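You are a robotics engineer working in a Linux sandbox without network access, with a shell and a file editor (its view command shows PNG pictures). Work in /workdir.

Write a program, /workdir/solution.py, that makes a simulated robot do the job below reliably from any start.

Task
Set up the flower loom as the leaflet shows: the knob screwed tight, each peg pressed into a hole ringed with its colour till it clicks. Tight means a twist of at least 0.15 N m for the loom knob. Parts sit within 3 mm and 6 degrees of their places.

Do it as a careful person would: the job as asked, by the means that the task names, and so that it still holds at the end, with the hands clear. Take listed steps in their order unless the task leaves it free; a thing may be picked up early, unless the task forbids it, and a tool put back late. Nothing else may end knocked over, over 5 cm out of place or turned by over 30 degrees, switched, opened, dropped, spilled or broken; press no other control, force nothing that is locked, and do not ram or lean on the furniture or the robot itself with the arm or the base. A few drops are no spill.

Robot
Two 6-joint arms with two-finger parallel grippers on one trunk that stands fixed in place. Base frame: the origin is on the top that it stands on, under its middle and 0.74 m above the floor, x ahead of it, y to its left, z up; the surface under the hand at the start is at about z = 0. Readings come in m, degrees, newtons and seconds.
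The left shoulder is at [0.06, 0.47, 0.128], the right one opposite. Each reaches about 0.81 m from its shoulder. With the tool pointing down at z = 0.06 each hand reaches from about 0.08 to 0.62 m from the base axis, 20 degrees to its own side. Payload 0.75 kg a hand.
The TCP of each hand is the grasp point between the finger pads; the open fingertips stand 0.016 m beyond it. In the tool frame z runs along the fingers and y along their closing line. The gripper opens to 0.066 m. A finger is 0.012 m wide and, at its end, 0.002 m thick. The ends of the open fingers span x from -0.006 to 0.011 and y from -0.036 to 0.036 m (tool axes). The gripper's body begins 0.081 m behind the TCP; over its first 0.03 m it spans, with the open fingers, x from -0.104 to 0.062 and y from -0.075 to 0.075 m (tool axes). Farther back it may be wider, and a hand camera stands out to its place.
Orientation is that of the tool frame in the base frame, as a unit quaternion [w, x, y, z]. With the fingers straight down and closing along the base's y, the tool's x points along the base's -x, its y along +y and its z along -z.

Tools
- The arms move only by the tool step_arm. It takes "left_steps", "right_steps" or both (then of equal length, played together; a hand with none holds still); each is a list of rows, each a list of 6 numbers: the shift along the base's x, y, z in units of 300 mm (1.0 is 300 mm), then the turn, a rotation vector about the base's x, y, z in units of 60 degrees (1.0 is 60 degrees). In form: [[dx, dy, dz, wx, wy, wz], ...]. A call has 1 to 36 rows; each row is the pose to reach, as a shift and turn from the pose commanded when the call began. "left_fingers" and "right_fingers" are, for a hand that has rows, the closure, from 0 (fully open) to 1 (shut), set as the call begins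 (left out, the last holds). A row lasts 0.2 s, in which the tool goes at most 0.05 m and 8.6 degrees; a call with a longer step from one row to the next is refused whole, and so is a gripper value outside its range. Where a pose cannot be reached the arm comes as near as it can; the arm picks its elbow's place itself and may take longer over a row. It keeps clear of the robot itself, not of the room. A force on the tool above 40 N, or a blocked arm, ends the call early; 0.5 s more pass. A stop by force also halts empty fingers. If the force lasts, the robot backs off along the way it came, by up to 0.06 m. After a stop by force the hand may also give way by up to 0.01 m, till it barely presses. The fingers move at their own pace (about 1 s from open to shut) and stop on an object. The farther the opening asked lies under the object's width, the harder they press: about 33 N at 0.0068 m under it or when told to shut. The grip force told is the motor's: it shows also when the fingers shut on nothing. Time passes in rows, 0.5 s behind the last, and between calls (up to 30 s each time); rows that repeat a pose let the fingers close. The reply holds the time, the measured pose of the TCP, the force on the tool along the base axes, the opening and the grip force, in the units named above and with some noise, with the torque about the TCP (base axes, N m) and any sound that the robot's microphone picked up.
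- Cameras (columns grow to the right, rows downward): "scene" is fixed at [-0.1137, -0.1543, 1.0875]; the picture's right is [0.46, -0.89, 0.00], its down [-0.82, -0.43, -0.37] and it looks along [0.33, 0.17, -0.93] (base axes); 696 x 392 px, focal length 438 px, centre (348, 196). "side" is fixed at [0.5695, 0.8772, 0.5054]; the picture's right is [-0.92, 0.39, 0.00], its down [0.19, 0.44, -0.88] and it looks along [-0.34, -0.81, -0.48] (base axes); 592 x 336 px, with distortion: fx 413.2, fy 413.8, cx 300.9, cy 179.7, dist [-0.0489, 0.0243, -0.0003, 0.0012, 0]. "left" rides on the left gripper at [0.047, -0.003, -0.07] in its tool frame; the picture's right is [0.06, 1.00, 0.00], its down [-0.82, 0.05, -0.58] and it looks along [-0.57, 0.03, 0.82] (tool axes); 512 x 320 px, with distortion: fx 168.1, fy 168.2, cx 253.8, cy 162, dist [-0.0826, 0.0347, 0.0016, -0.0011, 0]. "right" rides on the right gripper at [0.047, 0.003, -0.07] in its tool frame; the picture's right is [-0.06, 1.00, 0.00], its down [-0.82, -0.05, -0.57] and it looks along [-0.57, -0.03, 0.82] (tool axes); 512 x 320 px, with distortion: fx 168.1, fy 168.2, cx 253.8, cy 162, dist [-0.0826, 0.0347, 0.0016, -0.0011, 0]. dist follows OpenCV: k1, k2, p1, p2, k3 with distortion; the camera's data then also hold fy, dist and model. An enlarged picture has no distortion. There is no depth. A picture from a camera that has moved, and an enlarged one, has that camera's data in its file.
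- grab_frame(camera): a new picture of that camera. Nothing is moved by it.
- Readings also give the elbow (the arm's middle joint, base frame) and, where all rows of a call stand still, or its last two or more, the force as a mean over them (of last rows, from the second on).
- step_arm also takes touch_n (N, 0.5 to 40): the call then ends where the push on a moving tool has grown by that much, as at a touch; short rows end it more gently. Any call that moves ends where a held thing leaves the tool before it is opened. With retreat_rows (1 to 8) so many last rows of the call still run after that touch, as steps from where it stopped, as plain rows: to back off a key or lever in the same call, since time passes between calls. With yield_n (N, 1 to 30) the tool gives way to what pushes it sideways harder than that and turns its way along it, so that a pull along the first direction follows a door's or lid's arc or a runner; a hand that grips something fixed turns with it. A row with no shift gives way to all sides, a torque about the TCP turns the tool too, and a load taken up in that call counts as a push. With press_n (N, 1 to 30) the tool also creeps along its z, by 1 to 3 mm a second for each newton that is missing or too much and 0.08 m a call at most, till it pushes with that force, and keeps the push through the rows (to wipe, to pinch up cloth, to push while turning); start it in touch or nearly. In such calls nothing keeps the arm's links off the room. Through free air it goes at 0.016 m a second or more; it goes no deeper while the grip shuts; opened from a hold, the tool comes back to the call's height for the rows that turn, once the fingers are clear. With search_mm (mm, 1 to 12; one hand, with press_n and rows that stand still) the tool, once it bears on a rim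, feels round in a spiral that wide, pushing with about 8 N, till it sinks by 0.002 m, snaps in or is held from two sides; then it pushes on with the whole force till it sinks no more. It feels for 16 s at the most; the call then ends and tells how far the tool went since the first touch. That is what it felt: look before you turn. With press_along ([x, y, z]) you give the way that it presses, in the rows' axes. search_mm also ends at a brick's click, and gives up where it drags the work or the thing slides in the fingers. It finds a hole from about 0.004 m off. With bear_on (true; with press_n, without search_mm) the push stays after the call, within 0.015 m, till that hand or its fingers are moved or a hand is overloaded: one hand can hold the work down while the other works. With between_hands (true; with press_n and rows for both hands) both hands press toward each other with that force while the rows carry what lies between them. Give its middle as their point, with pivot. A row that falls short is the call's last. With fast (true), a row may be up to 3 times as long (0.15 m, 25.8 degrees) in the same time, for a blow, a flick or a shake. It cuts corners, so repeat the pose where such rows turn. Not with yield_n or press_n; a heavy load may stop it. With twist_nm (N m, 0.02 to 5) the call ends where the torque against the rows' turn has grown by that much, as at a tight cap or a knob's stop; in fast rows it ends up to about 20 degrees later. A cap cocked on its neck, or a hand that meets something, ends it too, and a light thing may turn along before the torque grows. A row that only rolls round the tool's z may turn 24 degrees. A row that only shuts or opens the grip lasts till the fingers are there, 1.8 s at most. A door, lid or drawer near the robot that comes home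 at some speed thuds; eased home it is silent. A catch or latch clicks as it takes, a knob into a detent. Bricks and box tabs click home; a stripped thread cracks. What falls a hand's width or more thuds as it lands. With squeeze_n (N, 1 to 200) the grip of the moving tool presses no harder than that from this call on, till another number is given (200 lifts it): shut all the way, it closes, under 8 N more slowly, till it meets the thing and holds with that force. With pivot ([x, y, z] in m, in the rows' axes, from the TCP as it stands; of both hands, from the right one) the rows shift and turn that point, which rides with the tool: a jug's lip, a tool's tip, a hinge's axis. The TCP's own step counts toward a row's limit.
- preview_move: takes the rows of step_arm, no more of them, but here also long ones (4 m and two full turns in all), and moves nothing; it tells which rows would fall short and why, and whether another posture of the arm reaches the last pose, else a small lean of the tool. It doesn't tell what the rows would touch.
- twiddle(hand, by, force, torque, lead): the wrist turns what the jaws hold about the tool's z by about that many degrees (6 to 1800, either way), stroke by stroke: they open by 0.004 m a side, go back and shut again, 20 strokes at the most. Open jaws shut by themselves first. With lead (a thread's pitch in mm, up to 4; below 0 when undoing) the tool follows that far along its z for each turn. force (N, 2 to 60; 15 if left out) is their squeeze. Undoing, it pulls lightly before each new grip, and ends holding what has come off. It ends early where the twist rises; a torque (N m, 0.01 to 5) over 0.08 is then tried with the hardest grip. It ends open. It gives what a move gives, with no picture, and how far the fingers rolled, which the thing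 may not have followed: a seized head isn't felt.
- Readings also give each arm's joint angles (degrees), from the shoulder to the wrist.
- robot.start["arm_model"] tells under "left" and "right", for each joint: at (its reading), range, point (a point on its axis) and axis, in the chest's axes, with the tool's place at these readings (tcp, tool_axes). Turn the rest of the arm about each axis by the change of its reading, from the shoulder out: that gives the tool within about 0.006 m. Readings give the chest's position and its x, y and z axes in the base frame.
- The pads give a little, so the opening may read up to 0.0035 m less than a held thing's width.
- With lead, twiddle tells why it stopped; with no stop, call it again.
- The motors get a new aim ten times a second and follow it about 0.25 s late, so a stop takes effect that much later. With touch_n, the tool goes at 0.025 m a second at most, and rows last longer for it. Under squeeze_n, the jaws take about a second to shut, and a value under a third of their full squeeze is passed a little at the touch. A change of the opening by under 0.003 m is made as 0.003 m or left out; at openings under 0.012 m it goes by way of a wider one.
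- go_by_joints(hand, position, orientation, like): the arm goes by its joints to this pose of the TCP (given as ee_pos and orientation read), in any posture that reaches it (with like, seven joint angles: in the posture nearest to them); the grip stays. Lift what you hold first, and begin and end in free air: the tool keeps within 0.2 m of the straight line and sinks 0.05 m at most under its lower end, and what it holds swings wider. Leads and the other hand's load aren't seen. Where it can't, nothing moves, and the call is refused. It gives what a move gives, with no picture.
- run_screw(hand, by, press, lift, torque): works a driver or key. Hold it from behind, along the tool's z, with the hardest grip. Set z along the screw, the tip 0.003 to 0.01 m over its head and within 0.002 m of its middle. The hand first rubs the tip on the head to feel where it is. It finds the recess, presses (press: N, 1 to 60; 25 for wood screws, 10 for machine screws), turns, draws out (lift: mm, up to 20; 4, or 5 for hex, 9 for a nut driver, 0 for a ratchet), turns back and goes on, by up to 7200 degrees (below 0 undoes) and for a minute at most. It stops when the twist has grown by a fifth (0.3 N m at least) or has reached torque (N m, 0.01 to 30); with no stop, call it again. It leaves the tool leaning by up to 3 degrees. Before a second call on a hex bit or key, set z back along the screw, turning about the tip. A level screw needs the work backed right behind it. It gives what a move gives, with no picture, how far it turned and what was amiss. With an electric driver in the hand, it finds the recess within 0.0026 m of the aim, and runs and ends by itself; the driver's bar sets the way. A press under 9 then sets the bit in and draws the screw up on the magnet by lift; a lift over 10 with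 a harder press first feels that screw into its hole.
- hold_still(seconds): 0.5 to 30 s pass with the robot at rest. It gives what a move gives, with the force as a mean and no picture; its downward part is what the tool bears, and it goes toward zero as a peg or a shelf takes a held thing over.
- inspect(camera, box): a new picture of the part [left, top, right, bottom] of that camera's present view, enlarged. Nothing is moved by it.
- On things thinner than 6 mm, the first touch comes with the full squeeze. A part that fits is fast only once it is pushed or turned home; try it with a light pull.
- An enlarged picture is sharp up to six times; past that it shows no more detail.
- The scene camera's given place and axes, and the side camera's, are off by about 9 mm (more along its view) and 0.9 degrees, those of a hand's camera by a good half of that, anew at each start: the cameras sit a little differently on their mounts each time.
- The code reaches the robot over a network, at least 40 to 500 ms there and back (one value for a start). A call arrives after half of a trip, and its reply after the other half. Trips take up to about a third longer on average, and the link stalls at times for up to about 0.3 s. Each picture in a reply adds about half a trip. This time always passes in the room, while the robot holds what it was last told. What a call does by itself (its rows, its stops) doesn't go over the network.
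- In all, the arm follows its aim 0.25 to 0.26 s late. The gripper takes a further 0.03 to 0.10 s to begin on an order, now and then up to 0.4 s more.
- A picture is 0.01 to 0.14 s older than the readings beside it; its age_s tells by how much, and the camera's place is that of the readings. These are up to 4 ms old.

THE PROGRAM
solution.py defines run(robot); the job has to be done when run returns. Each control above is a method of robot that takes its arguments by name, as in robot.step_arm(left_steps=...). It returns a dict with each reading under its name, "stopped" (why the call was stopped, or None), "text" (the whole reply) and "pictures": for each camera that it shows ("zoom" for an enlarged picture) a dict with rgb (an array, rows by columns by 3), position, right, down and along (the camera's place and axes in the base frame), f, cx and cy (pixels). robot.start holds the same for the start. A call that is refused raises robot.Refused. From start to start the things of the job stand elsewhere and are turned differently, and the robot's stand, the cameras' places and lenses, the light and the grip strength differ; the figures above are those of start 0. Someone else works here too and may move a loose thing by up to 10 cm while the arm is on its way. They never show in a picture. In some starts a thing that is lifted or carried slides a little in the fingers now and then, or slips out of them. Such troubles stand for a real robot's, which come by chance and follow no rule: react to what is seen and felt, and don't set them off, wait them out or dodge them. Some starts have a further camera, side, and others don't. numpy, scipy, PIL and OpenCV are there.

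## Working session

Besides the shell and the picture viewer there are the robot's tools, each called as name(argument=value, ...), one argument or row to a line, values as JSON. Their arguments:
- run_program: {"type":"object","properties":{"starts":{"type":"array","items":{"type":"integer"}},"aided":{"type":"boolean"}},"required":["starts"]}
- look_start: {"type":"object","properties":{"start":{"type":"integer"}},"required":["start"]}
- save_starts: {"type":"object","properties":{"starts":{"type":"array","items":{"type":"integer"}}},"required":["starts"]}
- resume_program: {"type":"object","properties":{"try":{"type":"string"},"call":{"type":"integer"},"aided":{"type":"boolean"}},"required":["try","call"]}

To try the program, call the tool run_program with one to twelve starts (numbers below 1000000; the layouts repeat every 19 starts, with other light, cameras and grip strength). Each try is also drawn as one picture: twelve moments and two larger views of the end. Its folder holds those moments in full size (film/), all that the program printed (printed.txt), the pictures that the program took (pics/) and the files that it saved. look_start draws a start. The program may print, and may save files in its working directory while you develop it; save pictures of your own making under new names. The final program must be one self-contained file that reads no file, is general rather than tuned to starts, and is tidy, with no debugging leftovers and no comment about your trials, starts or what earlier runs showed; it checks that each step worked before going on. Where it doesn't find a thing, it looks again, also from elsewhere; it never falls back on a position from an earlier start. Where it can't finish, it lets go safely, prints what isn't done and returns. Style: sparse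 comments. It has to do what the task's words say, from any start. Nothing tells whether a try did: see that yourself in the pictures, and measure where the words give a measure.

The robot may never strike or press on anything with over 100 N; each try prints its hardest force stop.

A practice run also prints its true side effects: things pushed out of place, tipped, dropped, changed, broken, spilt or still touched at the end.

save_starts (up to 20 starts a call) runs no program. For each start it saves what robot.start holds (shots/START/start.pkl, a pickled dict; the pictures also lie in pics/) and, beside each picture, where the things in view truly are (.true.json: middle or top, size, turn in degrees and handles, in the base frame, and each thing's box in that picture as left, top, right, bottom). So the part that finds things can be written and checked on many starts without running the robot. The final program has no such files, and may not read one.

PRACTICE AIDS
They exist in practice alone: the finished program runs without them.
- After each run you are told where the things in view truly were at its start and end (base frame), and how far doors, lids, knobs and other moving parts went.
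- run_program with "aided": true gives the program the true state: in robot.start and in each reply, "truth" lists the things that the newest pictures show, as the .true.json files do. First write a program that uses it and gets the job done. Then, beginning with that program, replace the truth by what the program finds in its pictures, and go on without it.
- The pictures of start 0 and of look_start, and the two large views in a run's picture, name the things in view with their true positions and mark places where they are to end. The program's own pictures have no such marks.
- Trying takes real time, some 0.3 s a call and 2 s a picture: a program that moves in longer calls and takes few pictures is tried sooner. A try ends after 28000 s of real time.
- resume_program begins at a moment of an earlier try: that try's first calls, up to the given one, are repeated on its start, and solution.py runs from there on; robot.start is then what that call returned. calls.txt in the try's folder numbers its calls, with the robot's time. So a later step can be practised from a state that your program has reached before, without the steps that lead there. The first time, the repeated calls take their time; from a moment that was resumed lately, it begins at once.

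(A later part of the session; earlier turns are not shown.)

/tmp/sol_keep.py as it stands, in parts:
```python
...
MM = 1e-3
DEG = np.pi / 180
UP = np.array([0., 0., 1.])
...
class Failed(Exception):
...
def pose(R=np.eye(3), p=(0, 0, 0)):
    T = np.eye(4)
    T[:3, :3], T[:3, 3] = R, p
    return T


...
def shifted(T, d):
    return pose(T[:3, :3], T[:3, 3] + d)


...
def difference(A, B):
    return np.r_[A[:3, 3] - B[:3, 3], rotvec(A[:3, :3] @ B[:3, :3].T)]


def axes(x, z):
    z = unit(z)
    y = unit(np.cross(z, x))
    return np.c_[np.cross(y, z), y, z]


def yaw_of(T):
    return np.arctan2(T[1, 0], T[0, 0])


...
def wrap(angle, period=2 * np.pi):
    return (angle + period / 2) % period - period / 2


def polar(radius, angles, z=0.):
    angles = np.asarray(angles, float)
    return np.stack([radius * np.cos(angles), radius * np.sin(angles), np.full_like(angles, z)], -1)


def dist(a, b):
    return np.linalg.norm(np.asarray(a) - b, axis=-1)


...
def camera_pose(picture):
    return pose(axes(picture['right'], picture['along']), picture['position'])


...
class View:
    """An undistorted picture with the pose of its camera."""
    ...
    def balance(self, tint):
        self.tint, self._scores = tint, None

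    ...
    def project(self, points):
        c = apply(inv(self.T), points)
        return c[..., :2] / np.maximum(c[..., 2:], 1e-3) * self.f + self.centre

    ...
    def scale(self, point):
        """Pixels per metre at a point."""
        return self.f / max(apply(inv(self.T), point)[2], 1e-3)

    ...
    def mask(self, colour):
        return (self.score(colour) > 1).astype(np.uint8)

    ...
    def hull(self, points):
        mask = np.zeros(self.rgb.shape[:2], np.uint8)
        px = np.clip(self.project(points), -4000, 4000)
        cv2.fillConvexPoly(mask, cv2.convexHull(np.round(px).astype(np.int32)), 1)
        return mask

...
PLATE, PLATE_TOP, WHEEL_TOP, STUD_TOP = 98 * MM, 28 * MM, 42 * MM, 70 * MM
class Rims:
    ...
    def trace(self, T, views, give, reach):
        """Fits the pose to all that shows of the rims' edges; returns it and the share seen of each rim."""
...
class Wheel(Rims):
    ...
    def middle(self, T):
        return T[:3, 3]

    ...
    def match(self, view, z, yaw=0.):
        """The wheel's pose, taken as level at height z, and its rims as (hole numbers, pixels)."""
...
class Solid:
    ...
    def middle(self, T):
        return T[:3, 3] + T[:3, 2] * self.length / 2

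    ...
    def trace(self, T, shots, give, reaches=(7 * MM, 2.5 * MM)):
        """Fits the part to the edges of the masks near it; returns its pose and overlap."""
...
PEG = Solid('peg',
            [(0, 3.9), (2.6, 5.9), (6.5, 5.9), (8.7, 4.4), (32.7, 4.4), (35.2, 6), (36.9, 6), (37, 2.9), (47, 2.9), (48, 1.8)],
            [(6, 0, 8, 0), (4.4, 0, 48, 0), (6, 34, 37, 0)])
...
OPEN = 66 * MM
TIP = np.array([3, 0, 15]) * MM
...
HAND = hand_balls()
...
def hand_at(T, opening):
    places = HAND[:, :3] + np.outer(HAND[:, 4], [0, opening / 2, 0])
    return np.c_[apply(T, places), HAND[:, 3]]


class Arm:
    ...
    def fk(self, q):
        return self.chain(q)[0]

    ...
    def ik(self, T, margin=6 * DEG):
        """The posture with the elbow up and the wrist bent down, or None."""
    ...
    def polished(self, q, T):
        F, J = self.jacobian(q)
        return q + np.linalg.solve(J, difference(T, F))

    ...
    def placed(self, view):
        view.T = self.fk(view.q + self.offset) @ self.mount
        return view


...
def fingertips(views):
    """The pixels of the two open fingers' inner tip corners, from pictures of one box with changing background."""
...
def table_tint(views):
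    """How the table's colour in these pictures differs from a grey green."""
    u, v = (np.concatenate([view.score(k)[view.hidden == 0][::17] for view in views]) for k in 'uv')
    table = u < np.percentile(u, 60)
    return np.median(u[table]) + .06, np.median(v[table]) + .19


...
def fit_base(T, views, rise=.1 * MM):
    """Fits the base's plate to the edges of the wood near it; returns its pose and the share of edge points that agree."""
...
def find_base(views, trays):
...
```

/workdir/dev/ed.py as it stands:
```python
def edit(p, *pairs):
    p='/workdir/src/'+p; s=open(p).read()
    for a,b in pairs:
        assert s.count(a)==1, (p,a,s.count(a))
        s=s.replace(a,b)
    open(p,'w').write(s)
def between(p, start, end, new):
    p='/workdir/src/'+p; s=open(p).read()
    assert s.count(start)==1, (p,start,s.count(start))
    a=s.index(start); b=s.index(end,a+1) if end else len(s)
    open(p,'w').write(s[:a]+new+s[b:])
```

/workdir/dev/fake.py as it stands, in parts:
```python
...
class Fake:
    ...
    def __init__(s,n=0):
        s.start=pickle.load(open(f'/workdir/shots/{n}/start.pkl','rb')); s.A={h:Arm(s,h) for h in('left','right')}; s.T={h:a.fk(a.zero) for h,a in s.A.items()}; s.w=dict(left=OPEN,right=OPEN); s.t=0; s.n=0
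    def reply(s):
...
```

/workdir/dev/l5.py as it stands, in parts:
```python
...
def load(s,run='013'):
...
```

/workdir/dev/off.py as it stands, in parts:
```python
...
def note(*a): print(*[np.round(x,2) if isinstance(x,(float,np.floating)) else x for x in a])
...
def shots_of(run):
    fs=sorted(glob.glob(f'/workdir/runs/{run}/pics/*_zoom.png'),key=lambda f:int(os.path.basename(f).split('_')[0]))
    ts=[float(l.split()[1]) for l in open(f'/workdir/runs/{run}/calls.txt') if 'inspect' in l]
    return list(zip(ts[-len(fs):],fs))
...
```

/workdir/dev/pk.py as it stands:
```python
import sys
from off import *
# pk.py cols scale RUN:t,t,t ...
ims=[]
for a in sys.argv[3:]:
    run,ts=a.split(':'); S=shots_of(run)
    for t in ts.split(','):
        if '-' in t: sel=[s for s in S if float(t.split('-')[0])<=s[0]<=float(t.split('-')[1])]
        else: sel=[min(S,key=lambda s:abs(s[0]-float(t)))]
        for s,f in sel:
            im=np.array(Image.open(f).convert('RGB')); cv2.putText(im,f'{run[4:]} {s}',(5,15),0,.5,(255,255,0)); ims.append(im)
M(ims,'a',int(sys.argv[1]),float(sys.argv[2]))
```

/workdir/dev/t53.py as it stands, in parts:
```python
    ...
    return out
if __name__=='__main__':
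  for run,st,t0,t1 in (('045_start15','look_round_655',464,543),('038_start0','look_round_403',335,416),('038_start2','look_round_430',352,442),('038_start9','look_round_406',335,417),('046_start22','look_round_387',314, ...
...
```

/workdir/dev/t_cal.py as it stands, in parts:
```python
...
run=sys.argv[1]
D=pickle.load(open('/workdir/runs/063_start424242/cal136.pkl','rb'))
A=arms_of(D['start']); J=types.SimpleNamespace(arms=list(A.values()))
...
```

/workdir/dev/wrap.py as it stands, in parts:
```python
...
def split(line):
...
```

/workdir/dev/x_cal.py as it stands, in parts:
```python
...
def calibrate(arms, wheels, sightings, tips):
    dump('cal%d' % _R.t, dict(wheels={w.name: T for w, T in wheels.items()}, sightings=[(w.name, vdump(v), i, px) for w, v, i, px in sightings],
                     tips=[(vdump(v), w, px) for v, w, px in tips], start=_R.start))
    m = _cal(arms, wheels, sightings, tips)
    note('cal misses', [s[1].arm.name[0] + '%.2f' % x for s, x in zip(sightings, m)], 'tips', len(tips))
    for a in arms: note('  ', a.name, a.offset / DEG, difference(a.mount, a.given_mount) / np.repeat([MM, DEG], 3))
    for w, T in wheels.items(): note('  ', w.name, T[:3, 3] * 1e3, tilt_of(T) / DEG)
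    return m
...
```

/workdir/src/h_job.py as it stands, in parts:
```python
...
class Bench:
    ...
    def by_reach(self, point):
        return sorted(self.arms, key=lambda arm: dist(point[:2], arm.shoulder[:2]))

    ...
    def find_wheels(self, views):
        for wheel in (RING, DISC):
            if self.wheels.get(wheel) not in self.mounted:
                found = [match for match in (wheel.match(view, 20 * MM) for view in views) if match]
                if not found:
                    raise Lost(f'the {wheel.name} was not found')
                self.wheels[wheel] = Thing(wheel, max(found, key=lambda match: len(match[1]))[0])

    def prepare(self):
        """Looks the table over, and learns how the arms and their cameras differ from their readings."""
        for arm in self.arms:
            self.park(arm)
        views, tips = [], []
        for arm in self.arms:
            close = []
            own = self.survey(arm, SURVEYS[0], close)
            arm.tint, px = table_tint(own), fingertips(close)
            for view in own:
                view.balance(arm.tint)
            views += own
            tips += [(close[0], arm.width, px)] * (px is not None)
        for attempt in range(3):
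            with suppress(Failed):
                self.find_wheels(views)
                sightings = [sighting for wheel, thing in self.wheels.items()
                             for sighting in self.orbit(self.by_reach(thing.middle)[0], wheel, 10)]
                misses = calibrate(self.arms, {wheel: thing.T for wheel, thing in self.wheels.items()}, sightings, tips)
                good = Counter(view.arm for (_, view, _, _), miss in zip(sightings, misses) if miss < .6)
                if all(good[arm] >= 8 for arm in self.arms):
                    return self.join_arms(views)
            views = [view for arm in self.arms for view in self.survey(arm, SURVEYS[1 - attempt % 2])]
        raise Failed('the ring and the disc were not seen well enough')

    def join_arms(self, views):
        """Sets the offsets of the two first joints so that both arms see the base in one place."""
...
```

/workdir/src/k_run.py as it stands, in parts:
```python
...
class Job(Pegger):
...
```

```bash
cd /workdir/dev && cat > t_prep.py <<'E'
from off import *
import time
def lv(f,a):
    d=json.load(open(f[:-4]+'.json')); d['rgb']=np.array(Image.open(f).convert('RGB'))
    T=camera_pose(d)@inv(a.given_mount); q=a.ik(T,0)
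    for _ in range(3): q=a.polished(q,T)
    view=View(d,a.fk(q)@a.mount,a,q)
    fingers = hand_at(T, OPEN)[:, :3]
    for side in (1, -1):
        view.hidden |= view.hull(fingers[(HAND[:, 4] == side) & (HAND[:, 2] > -45 * MM)])
    grow = int(1.6 * MM * view.scale(T[:3, 3])) | 1
    view.hidden = cv2.dilate(view.hidden, np.ones((grow, grow)))
    return view
def prep(run,start):
    J=Job(types.SimpleNamespace(start=start))
    F=[f for t,f in shots_of(run)]
    views,tips=[],[]
    for k,arm in enumerate(J.arms):
        V=[lv(f,arm) for f in F[16*k:16*k+16]]
        close=V[2:15:3]; own=[v for v in V if v not in close]
        arm.tint,px=table_tint(own),fingertips(close)
        for v in own: v.balance(arm.tint)
        views+=own; tips+=[(close[0],arm.width,px)]*(px is not None); print(arm.name,arm.tint,px.ravel())
    J.find_wheels(views); S=[]
    for k,(w,thing) in enumerate(J.wheels.items()):
        arm=J.by_reach(thing.middle)[0]
        for f in F[32+10*k:42+10*k]:
            v=lv(f,arm); v.balance(arm.tint); m=w.match(v,.02,yaw_of(thing.T))
            if m: S.append((w,v,*m[1:]))
    m=calibrate(J.arms,{w:t.T for w,t in J.wheels.items()},S,tips); print(m)
    for a in J.arms: note('  ', a.name, a.offset / DEG, difference(a.mount, a.given_mount) / np.repeat([MM, DEG], 3))
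    return J,views,S,tips
if __name__=='__main__':
    D=pickle.load(open('/workdir/runs/063_start424242/cal136.pkl','rb'))
    J,views,S,tips=prep(sys.argv[1],D['start'])
    J.join_arms(views)
E
python3 t_prep.py 062_start424242; python3 t_prep.py 063_start424242
```

```text
left (np.float32(-0.0196268), np.float32(0.0045215487)) [ 82. 133. 383. 152.]
right (np.float32(-0.029406015), np.float32(0.0010184646)) [134. 174. 415. 157.]
[0.17 0.24 0.1  1.17 0.38 0.28 0.12 0.26 0.15 0.17 0.17 0.15 0.09 0.12 0.04 0.14 0.06 0.27 0.08 0.21]
   left [ 1.44  0.1  -0.03 -3.12  2.38  1.42] [-4.7   4.67  0.26  0.22 -0.16 -0.3 ]
   right [-1.24 -0.27  0.06  4.8  -1.76 -1.21] [ 3.37 -3.42 -2.01  0.19 -0.63 -0.17]
join [-20.12  -8.36   2.08   0.     0.    -0.45] [-2.    0.39] [-0.05 -0.71  1.97]
left (np.float32(-0.019586507), np.float32(0.0045332313)) [ 82. 133. 383. 152.]
right (np.float32(-0.029632274), np.float32(0.0011381507)) [134. 174. 415. 157.]
[0.12 0.33 0.13 0.85 0.36 0.21 0.21 0.18 0.13 0.11 0.08 0.06 0.1  0.14 0.06 0.05 0.09 0.12 0.08 0.11]
   left [ 1.45  0.17 -0.09 -3.13  2.47  1.43] [-4.75  4.66  0.04  0.24 -0.16 -0.27]
   right [-1.19 -0.23  0.04  4.84 -1.74 -0.97] [ 3.14 -3.27 -2.13  0.21 -0.58 -0.06]
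join [-20.58  -6.8    0.17   0.     0.    -0.76] [-1.91  0.55] [-0.05 -0.38  1.02]
```

```bash
cd /workdir && grep "taker sees" runs/056_start74/log.txt | head -8 | cut -c1-120; cat runs/062_start424242/pics/892_zoom.json; echo; python3 dev/pk.py 4 .75 056_start74:$(grep "taker sees" runs/056_start74/log.txt | head -8 | awk '{printf "%s,",$1}' | sed 's/,$//') 062_start424242:600-800
```

```text
 612.9 taker sees [ 3.   1.9 -3.2] [-3.8 -0.  99.9]
 616.2 taker sees [-1.4 -0.6  2. ] [  1.3   0.3 100. ]
 687.1 taker sees [ 4.3 -2.3 -3.1] [-4.3 -0.3 99.9]
 690.4 taker sees [-1.3 -0.6  1.1] [  1.7   0.6 100. ]
 780.6 taker sees [ 1.6  2.4 -3.2] [ -2.5   0.3 100. ]
 784.0 taker sees [-0.2 -0.1 -0.7] [  0.8   0.2 100. ]
 845.4 taker sees [ 3.4 -2.2 -3.3] [-3.9 -0.2 99.9]
 848.7 taker sees [-1.1 -0.5  1.2] [  1.1   0.4 100. ]
{"position": [0.1667, 0.0258, 0.2498], "right": [0.7693, 0.5883, -0.2492], "down": [0.3599, -0.0768, 0.9298], "along": [0.5279, -0.805, -0.2708], "f": 644.9, "cx": 423.9, "cy": 381.6, "age_s": 0.03}
```

View /workdir/v/a.png

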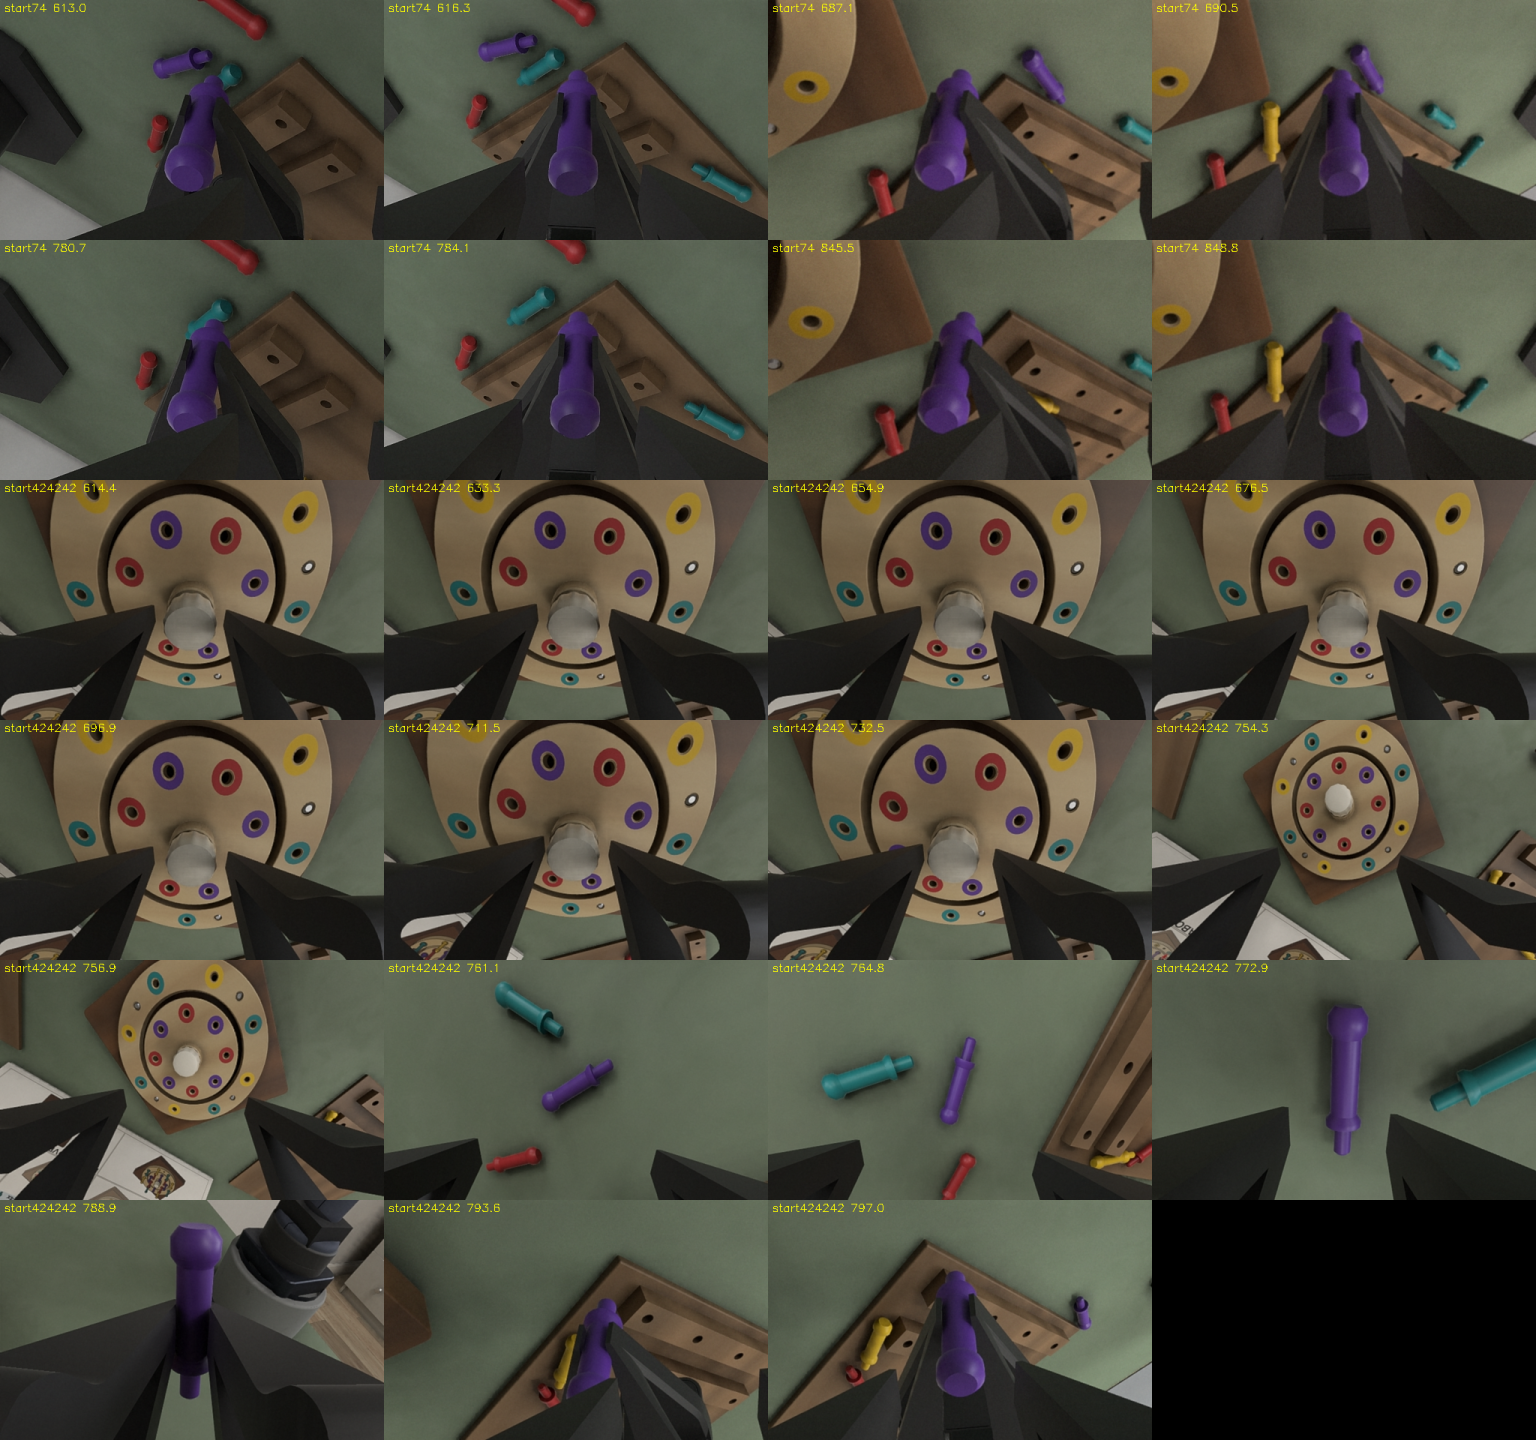

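```bash
cd /workdir && python3 dev/pk.py 7 .5 062_start424242:800-1250
```

```text
(no output)
```

View /workdir/v/a.png

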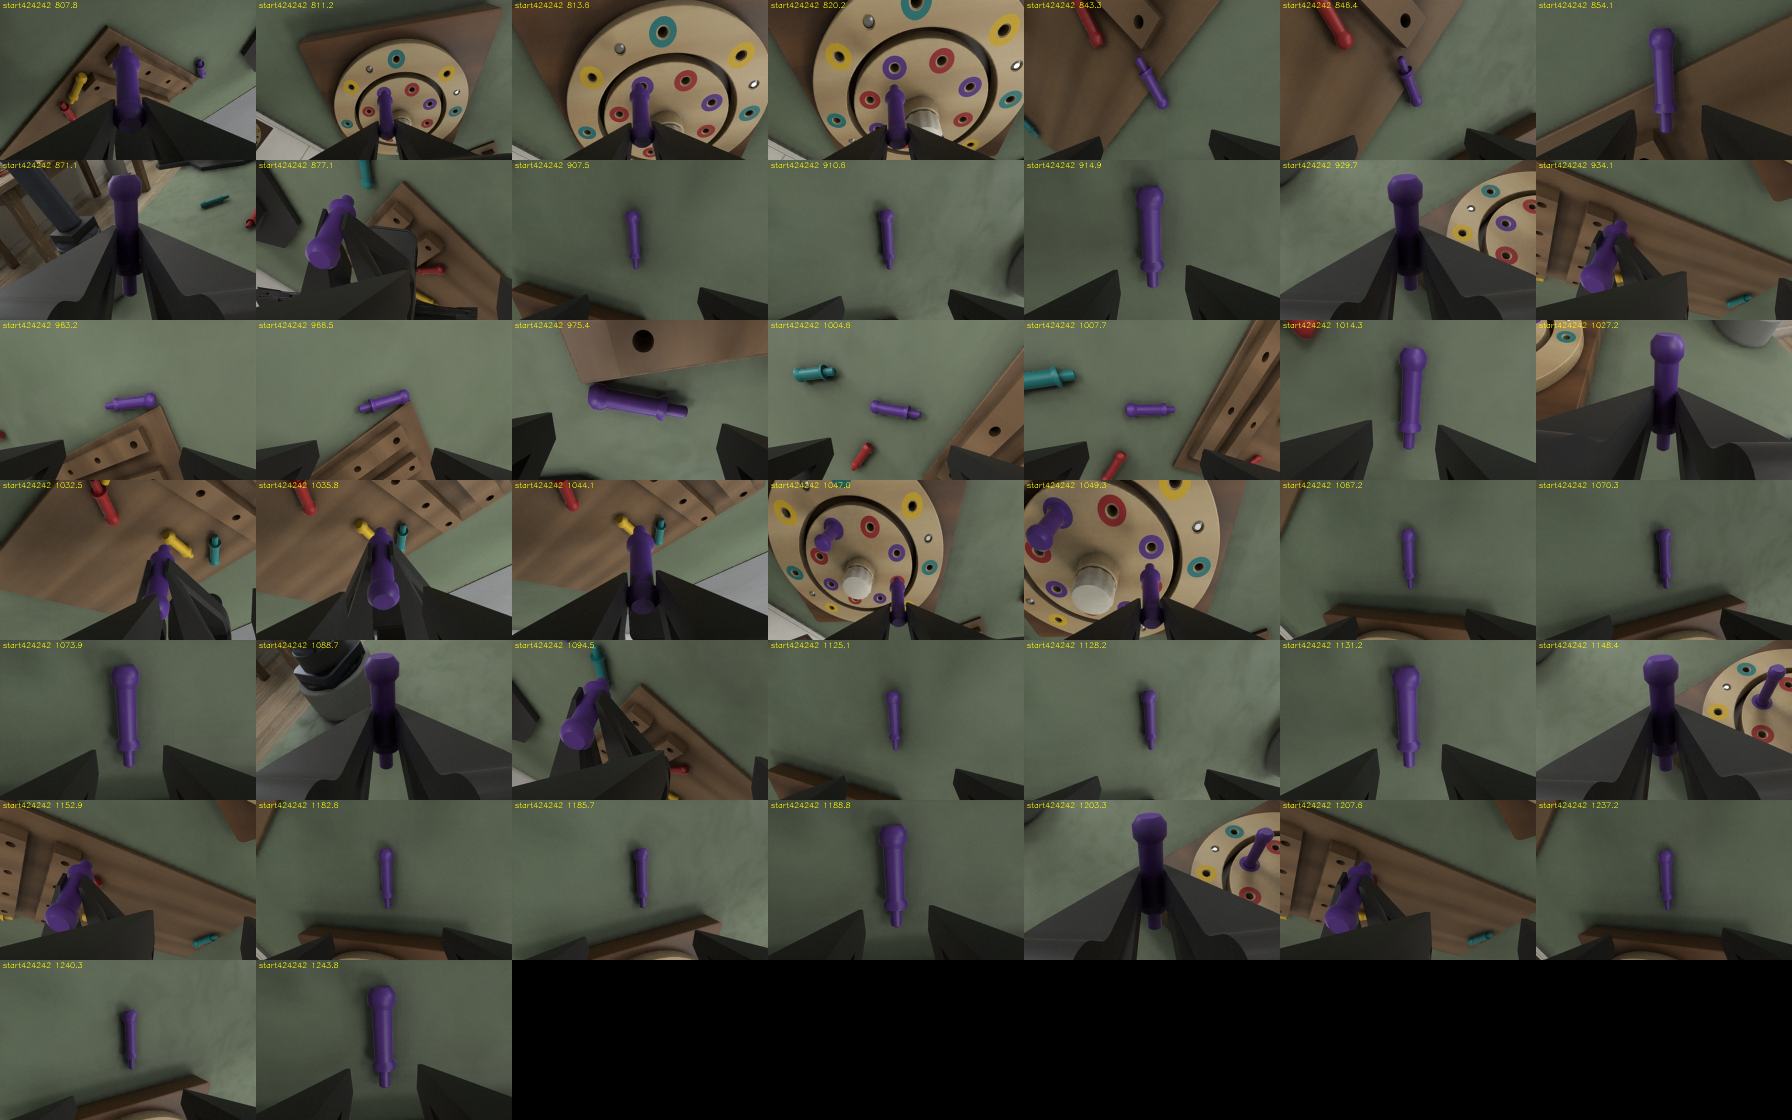

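```bash
cd /workdir && grep -n "#dev" src/*.py | cut -c1-170; grep -n "def join_arms" -A18 src/h_job.py; cd dev; cat > t_gap2.py <<'E'
from t_prep import *
D=pickle.load(open('/workdir/runs/063_start424242/cal136.pkl','rb'))
J,views,S,tips=prep('062_start424242',D['start'])
SS=shots_of('062_start424242')
def lv2(t,a):
    v=lv(min(SS,key=lambda s:abs(s[0]-t))[1],a); v.balance(a.tint); return a.placed(v)
def show():
    for g,t,(G,K) in ((788.9,793.6,J.arms),(871.1,877.1,J.arms[::-1]),(929.7,934.1,J.arms[::-1]),(1027.2,1032.5,J.arms)):
        vg,vt=lv2(g,G),lv2(t,K)
        P=G.fk(vg.q+G.offset)@inv(pose(axes([0,0,-1],[1,0,0]),UP*25*MM)@pose(p=-(TIP-UP*4.5*MM)))
        P,o=PEG.trace(P,[(vg,vg.mask('purple'))],(2*MM,2*MM,2*MM,.15,.15),(8*MM,2*MM))
        print(t,'predicted px',vt.project(PEG.middle(P)))
show(); J.join_arms(views); show()
E
python3 t_gap2.py
```

```text
src/i_steps.py:21:        before = arm.miss(G)  #dev
src/j_pegs.py:165:                debug = np.array([gap, hard, soft, floor, berth])  #dev
src/j_pegs.py:250:        T = peg.T  #dev
src/j_pegs.py:253:        T = peg.T  #dev
src/k_run.py:114:            else: checkpoint(self, step[0])  #dev
193:    def join_arms(self, views):
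194-        """Sets the offsets of the two first joints so that both arms see the base in one place."""
195-        own = [[arm.placed(view) for view in views if view.arm is arm] for arm in self.arms]
196-        base = find_base(views, [T for T in map(find_tray, own, (1, -1)) if T is not None])
197-        if base is None:
198-            raise Failed('the base was not found')
199-        seen = [fit_base(base, part, MM)[0] for part in own]
200-        swing = [np.r_[np.cross(arm.axes[0], T[:3, 3] - arm.shoulder)[:2], PLATE * arm.axes[0, 2]]
201-                 for arm, T in zip(self.arms, seen)]
202-        gap = difference(*seen)[[0, 1, 5]] * [1, 1, PLATE]
203-        turns = np.linalg.lstsq(np.r_[np.c_[-swing[0], swing[1]], .03 * np.eye(2)], np.r_[gap, 0, 0], rcond=None)[0]
204-        note('join', difference(*seen) / np.repeat([MM, DEG], 3), turns / DEG, (gap - np.c_[-swing[0], swing[1]] @ turns) * 1e3)
205-        for arm, turn in zip(self.arms, turns):
206-            arm.offset[0] += turn
207-        return [view.arm.placed(view) for view in views]
208-
209-    def shift_loom(self, change):
210-        self.base = change @ self.base
211-        for thing in self.mounted + list(self.seated.values()):
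left (np.float32(-0.0196268), np.float32(0.0045215487)) [ 82. 133. 383. 152.]
right (np.float32(-0.029406015), np.float32(0.0010184646)) [134. 174. 415. 157.]
[0.17 0.24 0.1  1.17 0.38 0.28 0.12 0.26 0.15 0.17 0.17 0.15 0.09 0.12 0.04 0.14 0.06 0.27 0.08 0.21]
   left [ 1.44  0.1  -0.03 -3.12  2.38  1.42] [-4.7   4.67  0.26  0.22 -0.16 -0.3 ]
   right [-1.24 -0.27  0.06  4.8  -1.76 -1.21] [ 3.37 -3.42 -2.01  0.19 -0.63 -0.17]
793.6 predicted px [320.04 141.95]
877.1 predicted px [239.96 166.97]
934.1 predicted px [233.13 187.24]
1032.5 predicted px [356.34 146.87]
join [-20.12  -8.36   2.08   0.     0.    -0.45] [-2.    0.39] [-0.05 -0.71  1.97]
793.6 predicted px [282.93 196.93]
877.1 predicted px [142.15  99.92]
934.1 predicted px [121.18 163.83]
1032.5 predicted px [325.59 186.07]
```

save_starts(
  starts=[96,78,79,80,81,82,85,86,87,88,89,90],
)

```text
shots/96: start.pkl, pics/000_scene.true.json, pics/000_right.true.json, pics/000_left.true.json, pics/000_side.true.json
shots/78: start.pkl, pics/000_scene.true.json, pics/000_right.true.json, pics/000_left.true.json, pics/000_side.true.json
shots/79: start.pkl, pics/000_scene.true.json, pics/000_right.true.json, pics/000_left.true.json, pics/000_side.true.json
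shots/80: start.pkl, pics/000_scene.true.json, pics/000_right.true.json, pics/000_left.true.json, pics/000_side.true.json
shots/81: start.pkl, pics/000_scene.true.json, pics/000_right.true.json, pics/000_left.true.json, pics/000_side.true.json
shots/82: start.pkl, pics/000_scene.true.json, pics/000_right.true.json, pics/000_left.true.json, pics/000_side.true.json
shots/85: start.pkl, pics/000_scene.true.json, pics/000_right.true.json, pics/000_left.true.json, pics/000_side.true.json
shots/86: start.pkl, pics/000_scene.true.json, pics/000_right.true.json, pics/000_left.true.json, pics/000_side.true.json
shots/87: start.pkl, pics/000_scene.true.json, pics/000_right.true.json, pics/000_left.true.json, pics/000_side.true.json
shots/88: start.pkl, pics/000_scene.true.json, pics/000_right.true.json, pics/000_left.true.json, pics/000_side.true.json
shots/89: start.pkl, pics/000_scene.true.json, pics/000_right.true.json, pics/000_left.true.json, pics/000_side.true.json
shots/90: start.pkl, pics/000_scene.true.json, pics/000_right.true.json, pics/000_left.true.json, pics/000_side.true.json
```

save_starts(
  starts=[83,103,91,92,93,94,95,115,1234,50021,424242,777777],
)

```text
shots/83: start.pkl, pics/000_scene.true.json, pics/000_right.true.json, pics/000_left.true.json, pics/000_side.true.json
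shots/103: start.pkl, pics/000_scene.true.json, pics/000_right.true.json, pics/000_left.true.json, pics/000_side.true.json
shots/91: start.pkl, pics/000_scene.true.json, pics/000_right.true.json, pics/000_left.true.json, pics/000_side.true.json
shots/92: start.pkl, pics/000_scene.true.json, pics/000_right.true.json, pics/000_left.true.json, pics/000_side.true.json
shots/93: start.pkl, pics/000_scene.true.json, pics/000_right.true.json, pics/000_left.true.json, pics/000_side.true.json
shots/94: start.pkl, pics/000_scene.true.json, pics/000_right.true.json, pics/000_left.true.json, pics/000_side.true.json
shots/95: start.pkl, pics/000_scene.true.json, pics/000_right.true.json, pics/000_left.true.json, pics/000_side.true.json
shots/115: start.pkl, pics/000_scene.true.json, pics/000_right.true.json, pics/000_left.true.json, pics/000_side.true.json
shots/1234: start.pkl, pics/000_scene.true.json, pics/000_right.true.json, pics/000_left.true.json, pics/000_side.true.json
shots/50021: start.pkl, pics/000_scene.true.json, pics/000_right.true.json, pics/000_left.true.json, pics/000_side.true.json
shots/424242: start.pkl, pics/000_scene.true.json, pics/000_right.true.json, pics/000_left.true.json, pics/000_side.true.json
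shots/777777: start.pkl, pics/000_scene.true.json, pics/000_right.true.json, pics/000_left.true.json, pics/000_side.true.json
```

```bash
cd /workdir/dev && cat > t_join.py <<'E'
from t_prep import *
import io,contextlib
for r in sorted(glob.glob('/workdir/runs/059_*')+glob.glob('/workdir/runs/06[012]_*'))[int(sys.argv[1])::2]:
    run=r.split('/')[-1]; n=run.split('start')[1]
    start=pickle.load(open(f'/workdir/shots/{n}/start.pkl','rb'))
    try:
        with contextlib.redirect_stdout(io.StringIO()): J,views,S,tips=prep(run,start)
    except Exception as e: print(run,'ERR',repr(e)); continue
    own=[[arm.placed(v) for v in views if v.arm is arm] for arm in J.arms]
    trays=[T for T in map(find_tray, own, (1, -1)) if T is not None]
    base=find_base(views,trays)
    if base is None: print(run,'no base'); continue
    seen=[fit_base(base,p,MM) for p in own]
    alone=[find_base(p,trays) for p in own]
    al=[fit_base(T,p,MM) if T is not None else (base*np.nan,0) for T,p in zip(alone,own)]
    d=lambda a,b: np.r_[(a-b)[:2,3]*1e3,wrap(yaw_of(a)-yaw_of(b),np.pi/2)/DEG].round(1)
    print(run,'joint',d(seen[0][0],seen[1][0]),np.array([s[1] for s in seen]),'alone',d(al[0][0],al[1][0]),np.array([s[1] for s in al]),flush=True)
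E
(OMP_NUM_THREADS=1 python3 t_join.py 0 > /tmp/j0.txt &  OMP_NUM_THREADS=1 python3 t_join.py 1 > /tmp/j1.txt; wait); sort /tmp/j0.txt /tmp/j1.txt
```

```text
059_start78 joint [-2.3 -2.2  0.3] [0.93 0.7 ] alone [-2.3 -2.1  0.3] [0.93 0.7 ]
059_start79 joint [-5.9 -1.4 -0.3] [0.97 0.79] alone [-5.9 -1.5 -0.3] [0.97 0.79]
059_start80 joint [ -1.9 -16.   -1.9] [0.89 0.85] alone [ -2.  -16.   -1.9] [0.89 0.85]
059_start81 joint [ 5.1 -5.  -0. ] [0.84 0.98] alone [ 5.1 -5.  -0. ] [0.87 0.98]
059_start82 joint [2.9 4.6 0.3] [0.9  0.72] alone [2.9 4.6 0.3] [0.9  0.72]
059_start96 joint [-9.6  3.8  1.2] [0.79 0.9 ] alone [-9.6  3.8  1.2] [0.79 0.9 ]
060_start85 joint [ 8.2 -7.2  0.5] [0.85 0.86] alone [ 7.6 -8.4  0.2] [0.83 0.86]
060_start86 joint [-9.6  8.3 -0.3] [0.8  0.97] alone [-18.2  -7.3  -0.3] [0.87 0.97]
060_start87 joint [ 1.5 -0.1  0.1] [0.97 0.69] alone [ 1.5 -0.1  0.1] [0.97 0.68]
060_start88 joint [-3.3  0.7  0.9] [0.82 0.95] alone [-3.3  0.7  0.9] [0.82 0.95]
060_start89 joint [19.1 -6.9 -0.7] [0.86 0.76] alone [19.1 -6.8 -0.7] [0.87 0.76]
060_start90 joint [-1.3  3.6 -0.6] [0.95 0.82] alone [-1.4  3.7 -0.6] [0.95 0.82]
061_start103 joint [-1.1 -8.1 -0.6] [0.96 0.92] alone [-1.1 -8.2 -0.6] [0.96 0.92]
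061_start83 joint [-1.9 -2.1  0.8] [0.97 0.92] alone [-1.9 -2.1  0.8] [0.97 0.92]
061_start91 joint [-9.1  6.5  1.3] [0.96 0.76] alone [-9.1  6.5  1.3] [0.96 0.76]
061_start92 joint [-8.6 -5.2  0.3] [0.96 0.86] alone [-8.6 -5.2  0.3] [0.96 0.86]
061_start93 joint [-7.   2.2  1.7] [0.96 0.85] alone [-7.   2.2  1.7] [0.96 0.85]
061_start94 joint [ 3.3 -3.2  0.4] [0.91 0.88] alone [ 3.2 -3.1  0.4] [0.91 0.88]
062_start115 joint [-6.5  4.6  1.5] [0.92 0.93] alone [-6.5  4.7  1.5] [0.92 0.93]
062_start1234 joint [ 2.5 -6.5 -0.1] [0.96 0.83] alone [ 2.5 -6.5 -0.1] [0.96 0.83]
062_start424242 joint [-20.1  -8.4  -0.5] [0.86 0.82] alone [-20.1  -8.4  -0.4] [0.86 0.83]
062_start50021 joint [18.7 -7.4 -1. ] [0.97 0.72] alone [18.7 -7.3 -0.9] [0.97 0.72]
062_start777777 joint [-3.1 -0.3  0.5] [0.96 0.88] alone [-3.1 -0.3  0.5] [0.96 0.91]
062_start95 joint [ 6.7 -3.4 -0.3] [0.96 0.88] alone [ 6.7 -3.4 -0.3] [0.96 0.88]
```

```bash
cd /workdir && grep -vn "step_arm$\|inspect$" runs/062_start50021/calls.txt | head; cd dev; cat > t_base.py <<'E'
from t_prep import *
import io,contextlib
for r in sorted(glob.glob('/workdir/runs/059_*')+glob.glob('/workdir/runs/06[012]_*'))[int(sys.argv[1])::2]:
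    run=r.split('/')[-1]; n=run.split('start')[1]
    start=pickle.load(open(f'/workdir/shots/{n}/start.pkl','rb'))
    with contextlib.redirect_stdout(io.StringIO()):
        J,views,S,tips=prep(run,start); views=J.join_arms(views)
    own=[[v for v in views if v.arm is arm] for arm in J.arms]
    trays=[T for T in map(find_tray, own, (1, -1)) if T is not None]
    base=find_base(views,trays); a=J.arms[0]
    V=[a.placed(lv(f,a)) for t,f in shots_of(run)[52:54]]
    for v in V: v.balance(a.tint)
    d=lambda a,b: np.r_[(a-b)[:2,3]*1e3,wrap(yaw_of(a)-yaw_of(b),np.pi/2)/DEG].round(1)
    L,ag=fit_base(base,V,MM); G=find_base(V,trays)
    G,ag2=fit_base(G,V,MM) if G is not None else (base*np.nan,0)
    off=[fit_base(shifted(L,p),V,MM) for p in polar(.02,np.arange(4)*np.pi/2+.5)]
    print(run,'local',d(L,base),round(ag,2),'global',d(G,L),round(ag2,2),'from 20mm off',[(int(dist(T[:2,3],L[:2,3])*1e3),round(float(g),2)) for T,g in off],flush=True)
E
python3 - <<'E'
from ed import *
edit('h_job.py',("""        base = find_base(views, [T for T in map(find_tray, own, (1, -1)) if T is not None])
        if base is None:
            raise Failed('the base was not found')
        seen = [fit_base(base, part, MM)[0] for part in own]
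""","""        trays = [T for T in map(find_tray, own, (1, -1)) if T is not None]
        seen = [find_base(part, trays) for part in own]
        if any(T is None for T in seen):
            raise Failed('the base was not found')
        seen = [fit_base(T, part, MM)[0] for T, part in zip(seen, own)]
"""),
("gap = difference(*seen)[[0, 1, 5]] * [1, 1, PLATE]","gap = np.r_[difference(*seen)[:2], PLATE * wrap(difference(*seen)[5], np.pi / 2)]"),
("'the ring and the disc were not seen well enough'","'the base, the ring and the disc were not seen well enough'"))
E
(OMP_NUM_THREADS=1 python3 t_base.py 0 > /tmp/j0.txt &  OMP_NUM_THREADS=1 python3 t_base.py 1 > /tmp/j1.txt; wait); sort /tmp/j0.txt /tmp/j1.txt
```

```text
1:1 0.9 s go_by_joints
3:3 5.1 s go_by_joints
717:717 1579.9 s go_by_joints
059_start78 local [-0.5  2.   0.6] 0.95 global [ 0. -0. -0.] 0.95 from 20mm off [(0, 0.95), (23, 0.83), (0, 0.95), (0, 0.95)]
059_start79 local [0.  0.6 0. ] 0.95 global [-0.  0.  0.] 0.95 from 20mm off [(0, 0.95), (0, 0.95), (23, 0.93), (22, 0.93)]
059_start80 local [-1.5 -0.3  0.7] 0.95 global [0. 0. 0.] 0.95 from 20mm off [(0, 0.95), (0, 0.95), (0, 0.95), (0, 0.95)]
059_start81 local [0.6 0.9 0.3] 0.95 global [-0.  0.  0.] 0.95 from 20mm off [(24, 0.92), (0, 0.95), (0, 0.95), (21, 0.91)]
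059_start82 local [ 1.1 -0.5 -0. ] 0.95 global [-0. -0.  0.] 0.95 from 20mm off [(0, 0.95), (0, 0.95), (0, 0.95), (0, 0.95)]
059_start96 local [0.5 0.6 0.2] 0.95 global [-0. -0. -0.] 0.95 from 20mm off [(0, 0.95), (0, 0.95), (0, 0.95), (0, 0.95)]
060_start85 local [ 0.8  0.6 -0.3] 0.95 global [ 0.  0. -0.] 0.95 from 20mm off [(0, 0.95), (0, 0.95), (0, 0.95), (26, 0.52)]
060_start86 local [1.1 1.9 0.6] 0.94 global [ 0. -0.  0.] 0.94 from 20mm off [(0, 0.94), (0, 0.94), (0, 0.94), (21, 0.88)]
060_start87 local [-0.6  0.9  0.1] 0.95 global [ 0. -0. -0.] 0.95 from 20mm off [(0, 0.95), (0, 0.95), (3, 0.8), (23, 0.9)]
060_start88 local [ 0.8 -0.6 -0.2] 0.95 global [0. 0. 0.] 0.95 from 20mm off [(3, 0.95), (0, 0.95), (0, 0.95), (0, 0.95)]
060_start89 local [-0.9 -0.4  0.6] 0.95 global [-0.  0. -0.] 0.95 from 20mm off [(25, 0.92), (0, 0.95), (0, 0.95), (0, 0.95)]
060_start90 local [-1.7  0.8 -0.4] 0.95 global [ 0. -0. -0.] 0.95 from 20mm off [(23, 0.92), (0, 0.95), (0, 0.95), (20, 0.92)]
061_start103 local [0.2 0.9 0.4] 0.95 global [-0. -0.  0.] 0.95 from 20mm off [(24, 0.93), (26, 0.9), (0, 0.95), (0, 0.95)]
061_start83 local [-0.1 -0.1  0.4] 0.95 global [ 0.  0. -0.] 0.95 from 20mm off [(0, 0.95), (1, 0.94), (16, 0.95), (0, 0.95)]
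061_start91 local [ 0.1  0.4 -0.1] 0.95 global [ 0.  0. -0.] 0.95 from 20mm off [(7, 0.93), (22, 0.91), (0, 0.94), (0, 0.95)]
061_start92 local [-0.3 -0.5  0.6] 0.93 global [ 0.  0. -0.] 0.94 from 20mm off [(0, 0.93), (14, 0.93), (20, 0.87), (19, 0.92)]
061_start93 local [-0.2  0.3  0.3] 0.95 global [ 0. -0. -0.] 0.95 from 20mm off [(0, 0.95), (0, 0.95), (24, 0.91), (21, 0.93)]
061_start94 local [1.4 0.2 0.1] 0.95 global [0. 0. 0.] 0.95 from 20mm off [(0, 0.95), (19, 0.43), (0, 0.95), (0, 0.95)]
062_start115 local [0.3 0.1 0. ] 0.95 global [ 0. -0.  0.] 0.95 from 20mm off [(0, 0.95), (0, 0.95), (0, 0.95), (23, 0.93)]
062_start1234 local [0. 0. 0.] 0.0 global [nan nan nan] 0 from 20mm off [(19, 0.0), (20, 0.0), (19, 0.0), (20, 0.0)]
062_start424242 local [0.3 1.6 0.5] 0.95 global [-0.  0.  0.] 0.95 from 20mm off [(10, 0.9), (0, 0.95), (0, 0.95), (20, 0.9)]
062_start50021 local [-0.3  0.2  0.3] 0.95 global [-0. -0.  0.] 0.95 from 20mm off [(0, 0.95), (0, 0.95), (23, 0.91), (25, 0.92)]
062_start777777 local [ 0.1  0.3 -0.3] 0.94 global [-0. -0. -0.] 0.94 from 20mm off [(1, 0.9), (0, 0.94), (0, 0.94), (0, 0.94)]
062_start95 local [ 0.3 -2.2  0.3] 0.91 global [-0.  0. -0.] 0.91 from 20mm off [(0, 0.91), (0, 0.94), (0, 0.91), (0, 0.91)]
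```

```bash
cd /workdir/dev && grep -n "if not self.mounted:" -A8 ../src/i_steps.py; sed -n 244,260p ../src/j_pegs.py; python3 pk.py 4 .7 062_start50021:1520-1600; sed -n 700,722p ../runs/062_start50021/calls.txt | awk '{printf "%s:%s:%s ", $1,$2,$4}'
```

```text
115:        if not self.mounted:
116-            base, agree = fit_base(self.base, views, MM)
117-            note('base', arm.name, len(views), base[:3, 3] * 1e3, yaw_of(base) / DEG, agree)
118-            if agree < .6:
119-                raise Lost('the base is not where it was')
120-            self.place_base(base)
121-            return views
122-        ring = self.wheels[RING]
123-        self.shift_loom(self.trace_wheel(RING, views) @ inv(ring.T))
            raise Failed('a peg lies badly in the fingers')
        peg.T = giver.T @ spun(giver.grip, UP)
        sides = [peg.T @ head_grasp(lean) @ pose(p=(.008, y, -.045)) for y in (.03, -.03, 0)]
        side = next((T for T in sides if self.fits(taker, T, .02, self.obstacles()) is not None), sides[-1])
        self.move(taker, side, opening=26 * MM, rest=3)
        views = [taker.look(peg.middle, .03)]
        T = peg.T  #dev
        peg.T = self.trace_peg(peg, peg.T, views, (6 * MM, 6 * MM, 6 * MM, .04, .04), (4 * MM, 2 * MM), 14 * MM)
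        note('taker sees', apply(inv(T), peg.T[:3, 3]) * 1e3, T[:3, :3].T @ peg.T[:3, 2] * 100)
        T = peg.T  #dev
        taker.line(backed(peg.T @ head_grasp(lean), .035), rest=0)
        taker.glide(backed(peg.T @ head_grasp(lean), .02), rest=3)
        views.append(taker.look(peg.middle, .03))
        peg.T = self.trace_peg(peg, peg.T, views, (3 * MM, 3 * MM, 3 * MM, .04, .04), (3 * MM, 1.5 * MM))
        note('taker sees', apply(inv(T), peg.T[:3, 3]) * 1e3, T[:3, :3].T @ peg.T[:3, 2] * 100)
        G = backed(peg.T @ head_grasp(lean), np.clip(13.5 * MM - bare, 0, 2.5 * MM))
        self.reach(taker, peg, G, 26 * MM, 9 * MM, lead=False)
700:1544.5:step_arm 701:1546.3:step_arm 702:1548.4:step_arm 703:1552.1:step_arm 704:1552.5:inspect 705:1557.6:step_arm 706:1558.0:inspect 707:1563.4:step_arm 708:1563.7:inspect 709:1565.4:step_arm 710:1567.3:step_arm 711:1570.0:step_arm 712:1571.5:step_arm 713:1572.7:step_arm 714:1574.2:step_arm 715:1576.5:step_arm 716:1578.8:step_arm 717:1579.9:go_by_joints 718:1582.8:step_arm 719:1586.4:step_arm 720:1589.0:step_arm 721:1589.5:inspect 722:1592.8:step_arm 
```

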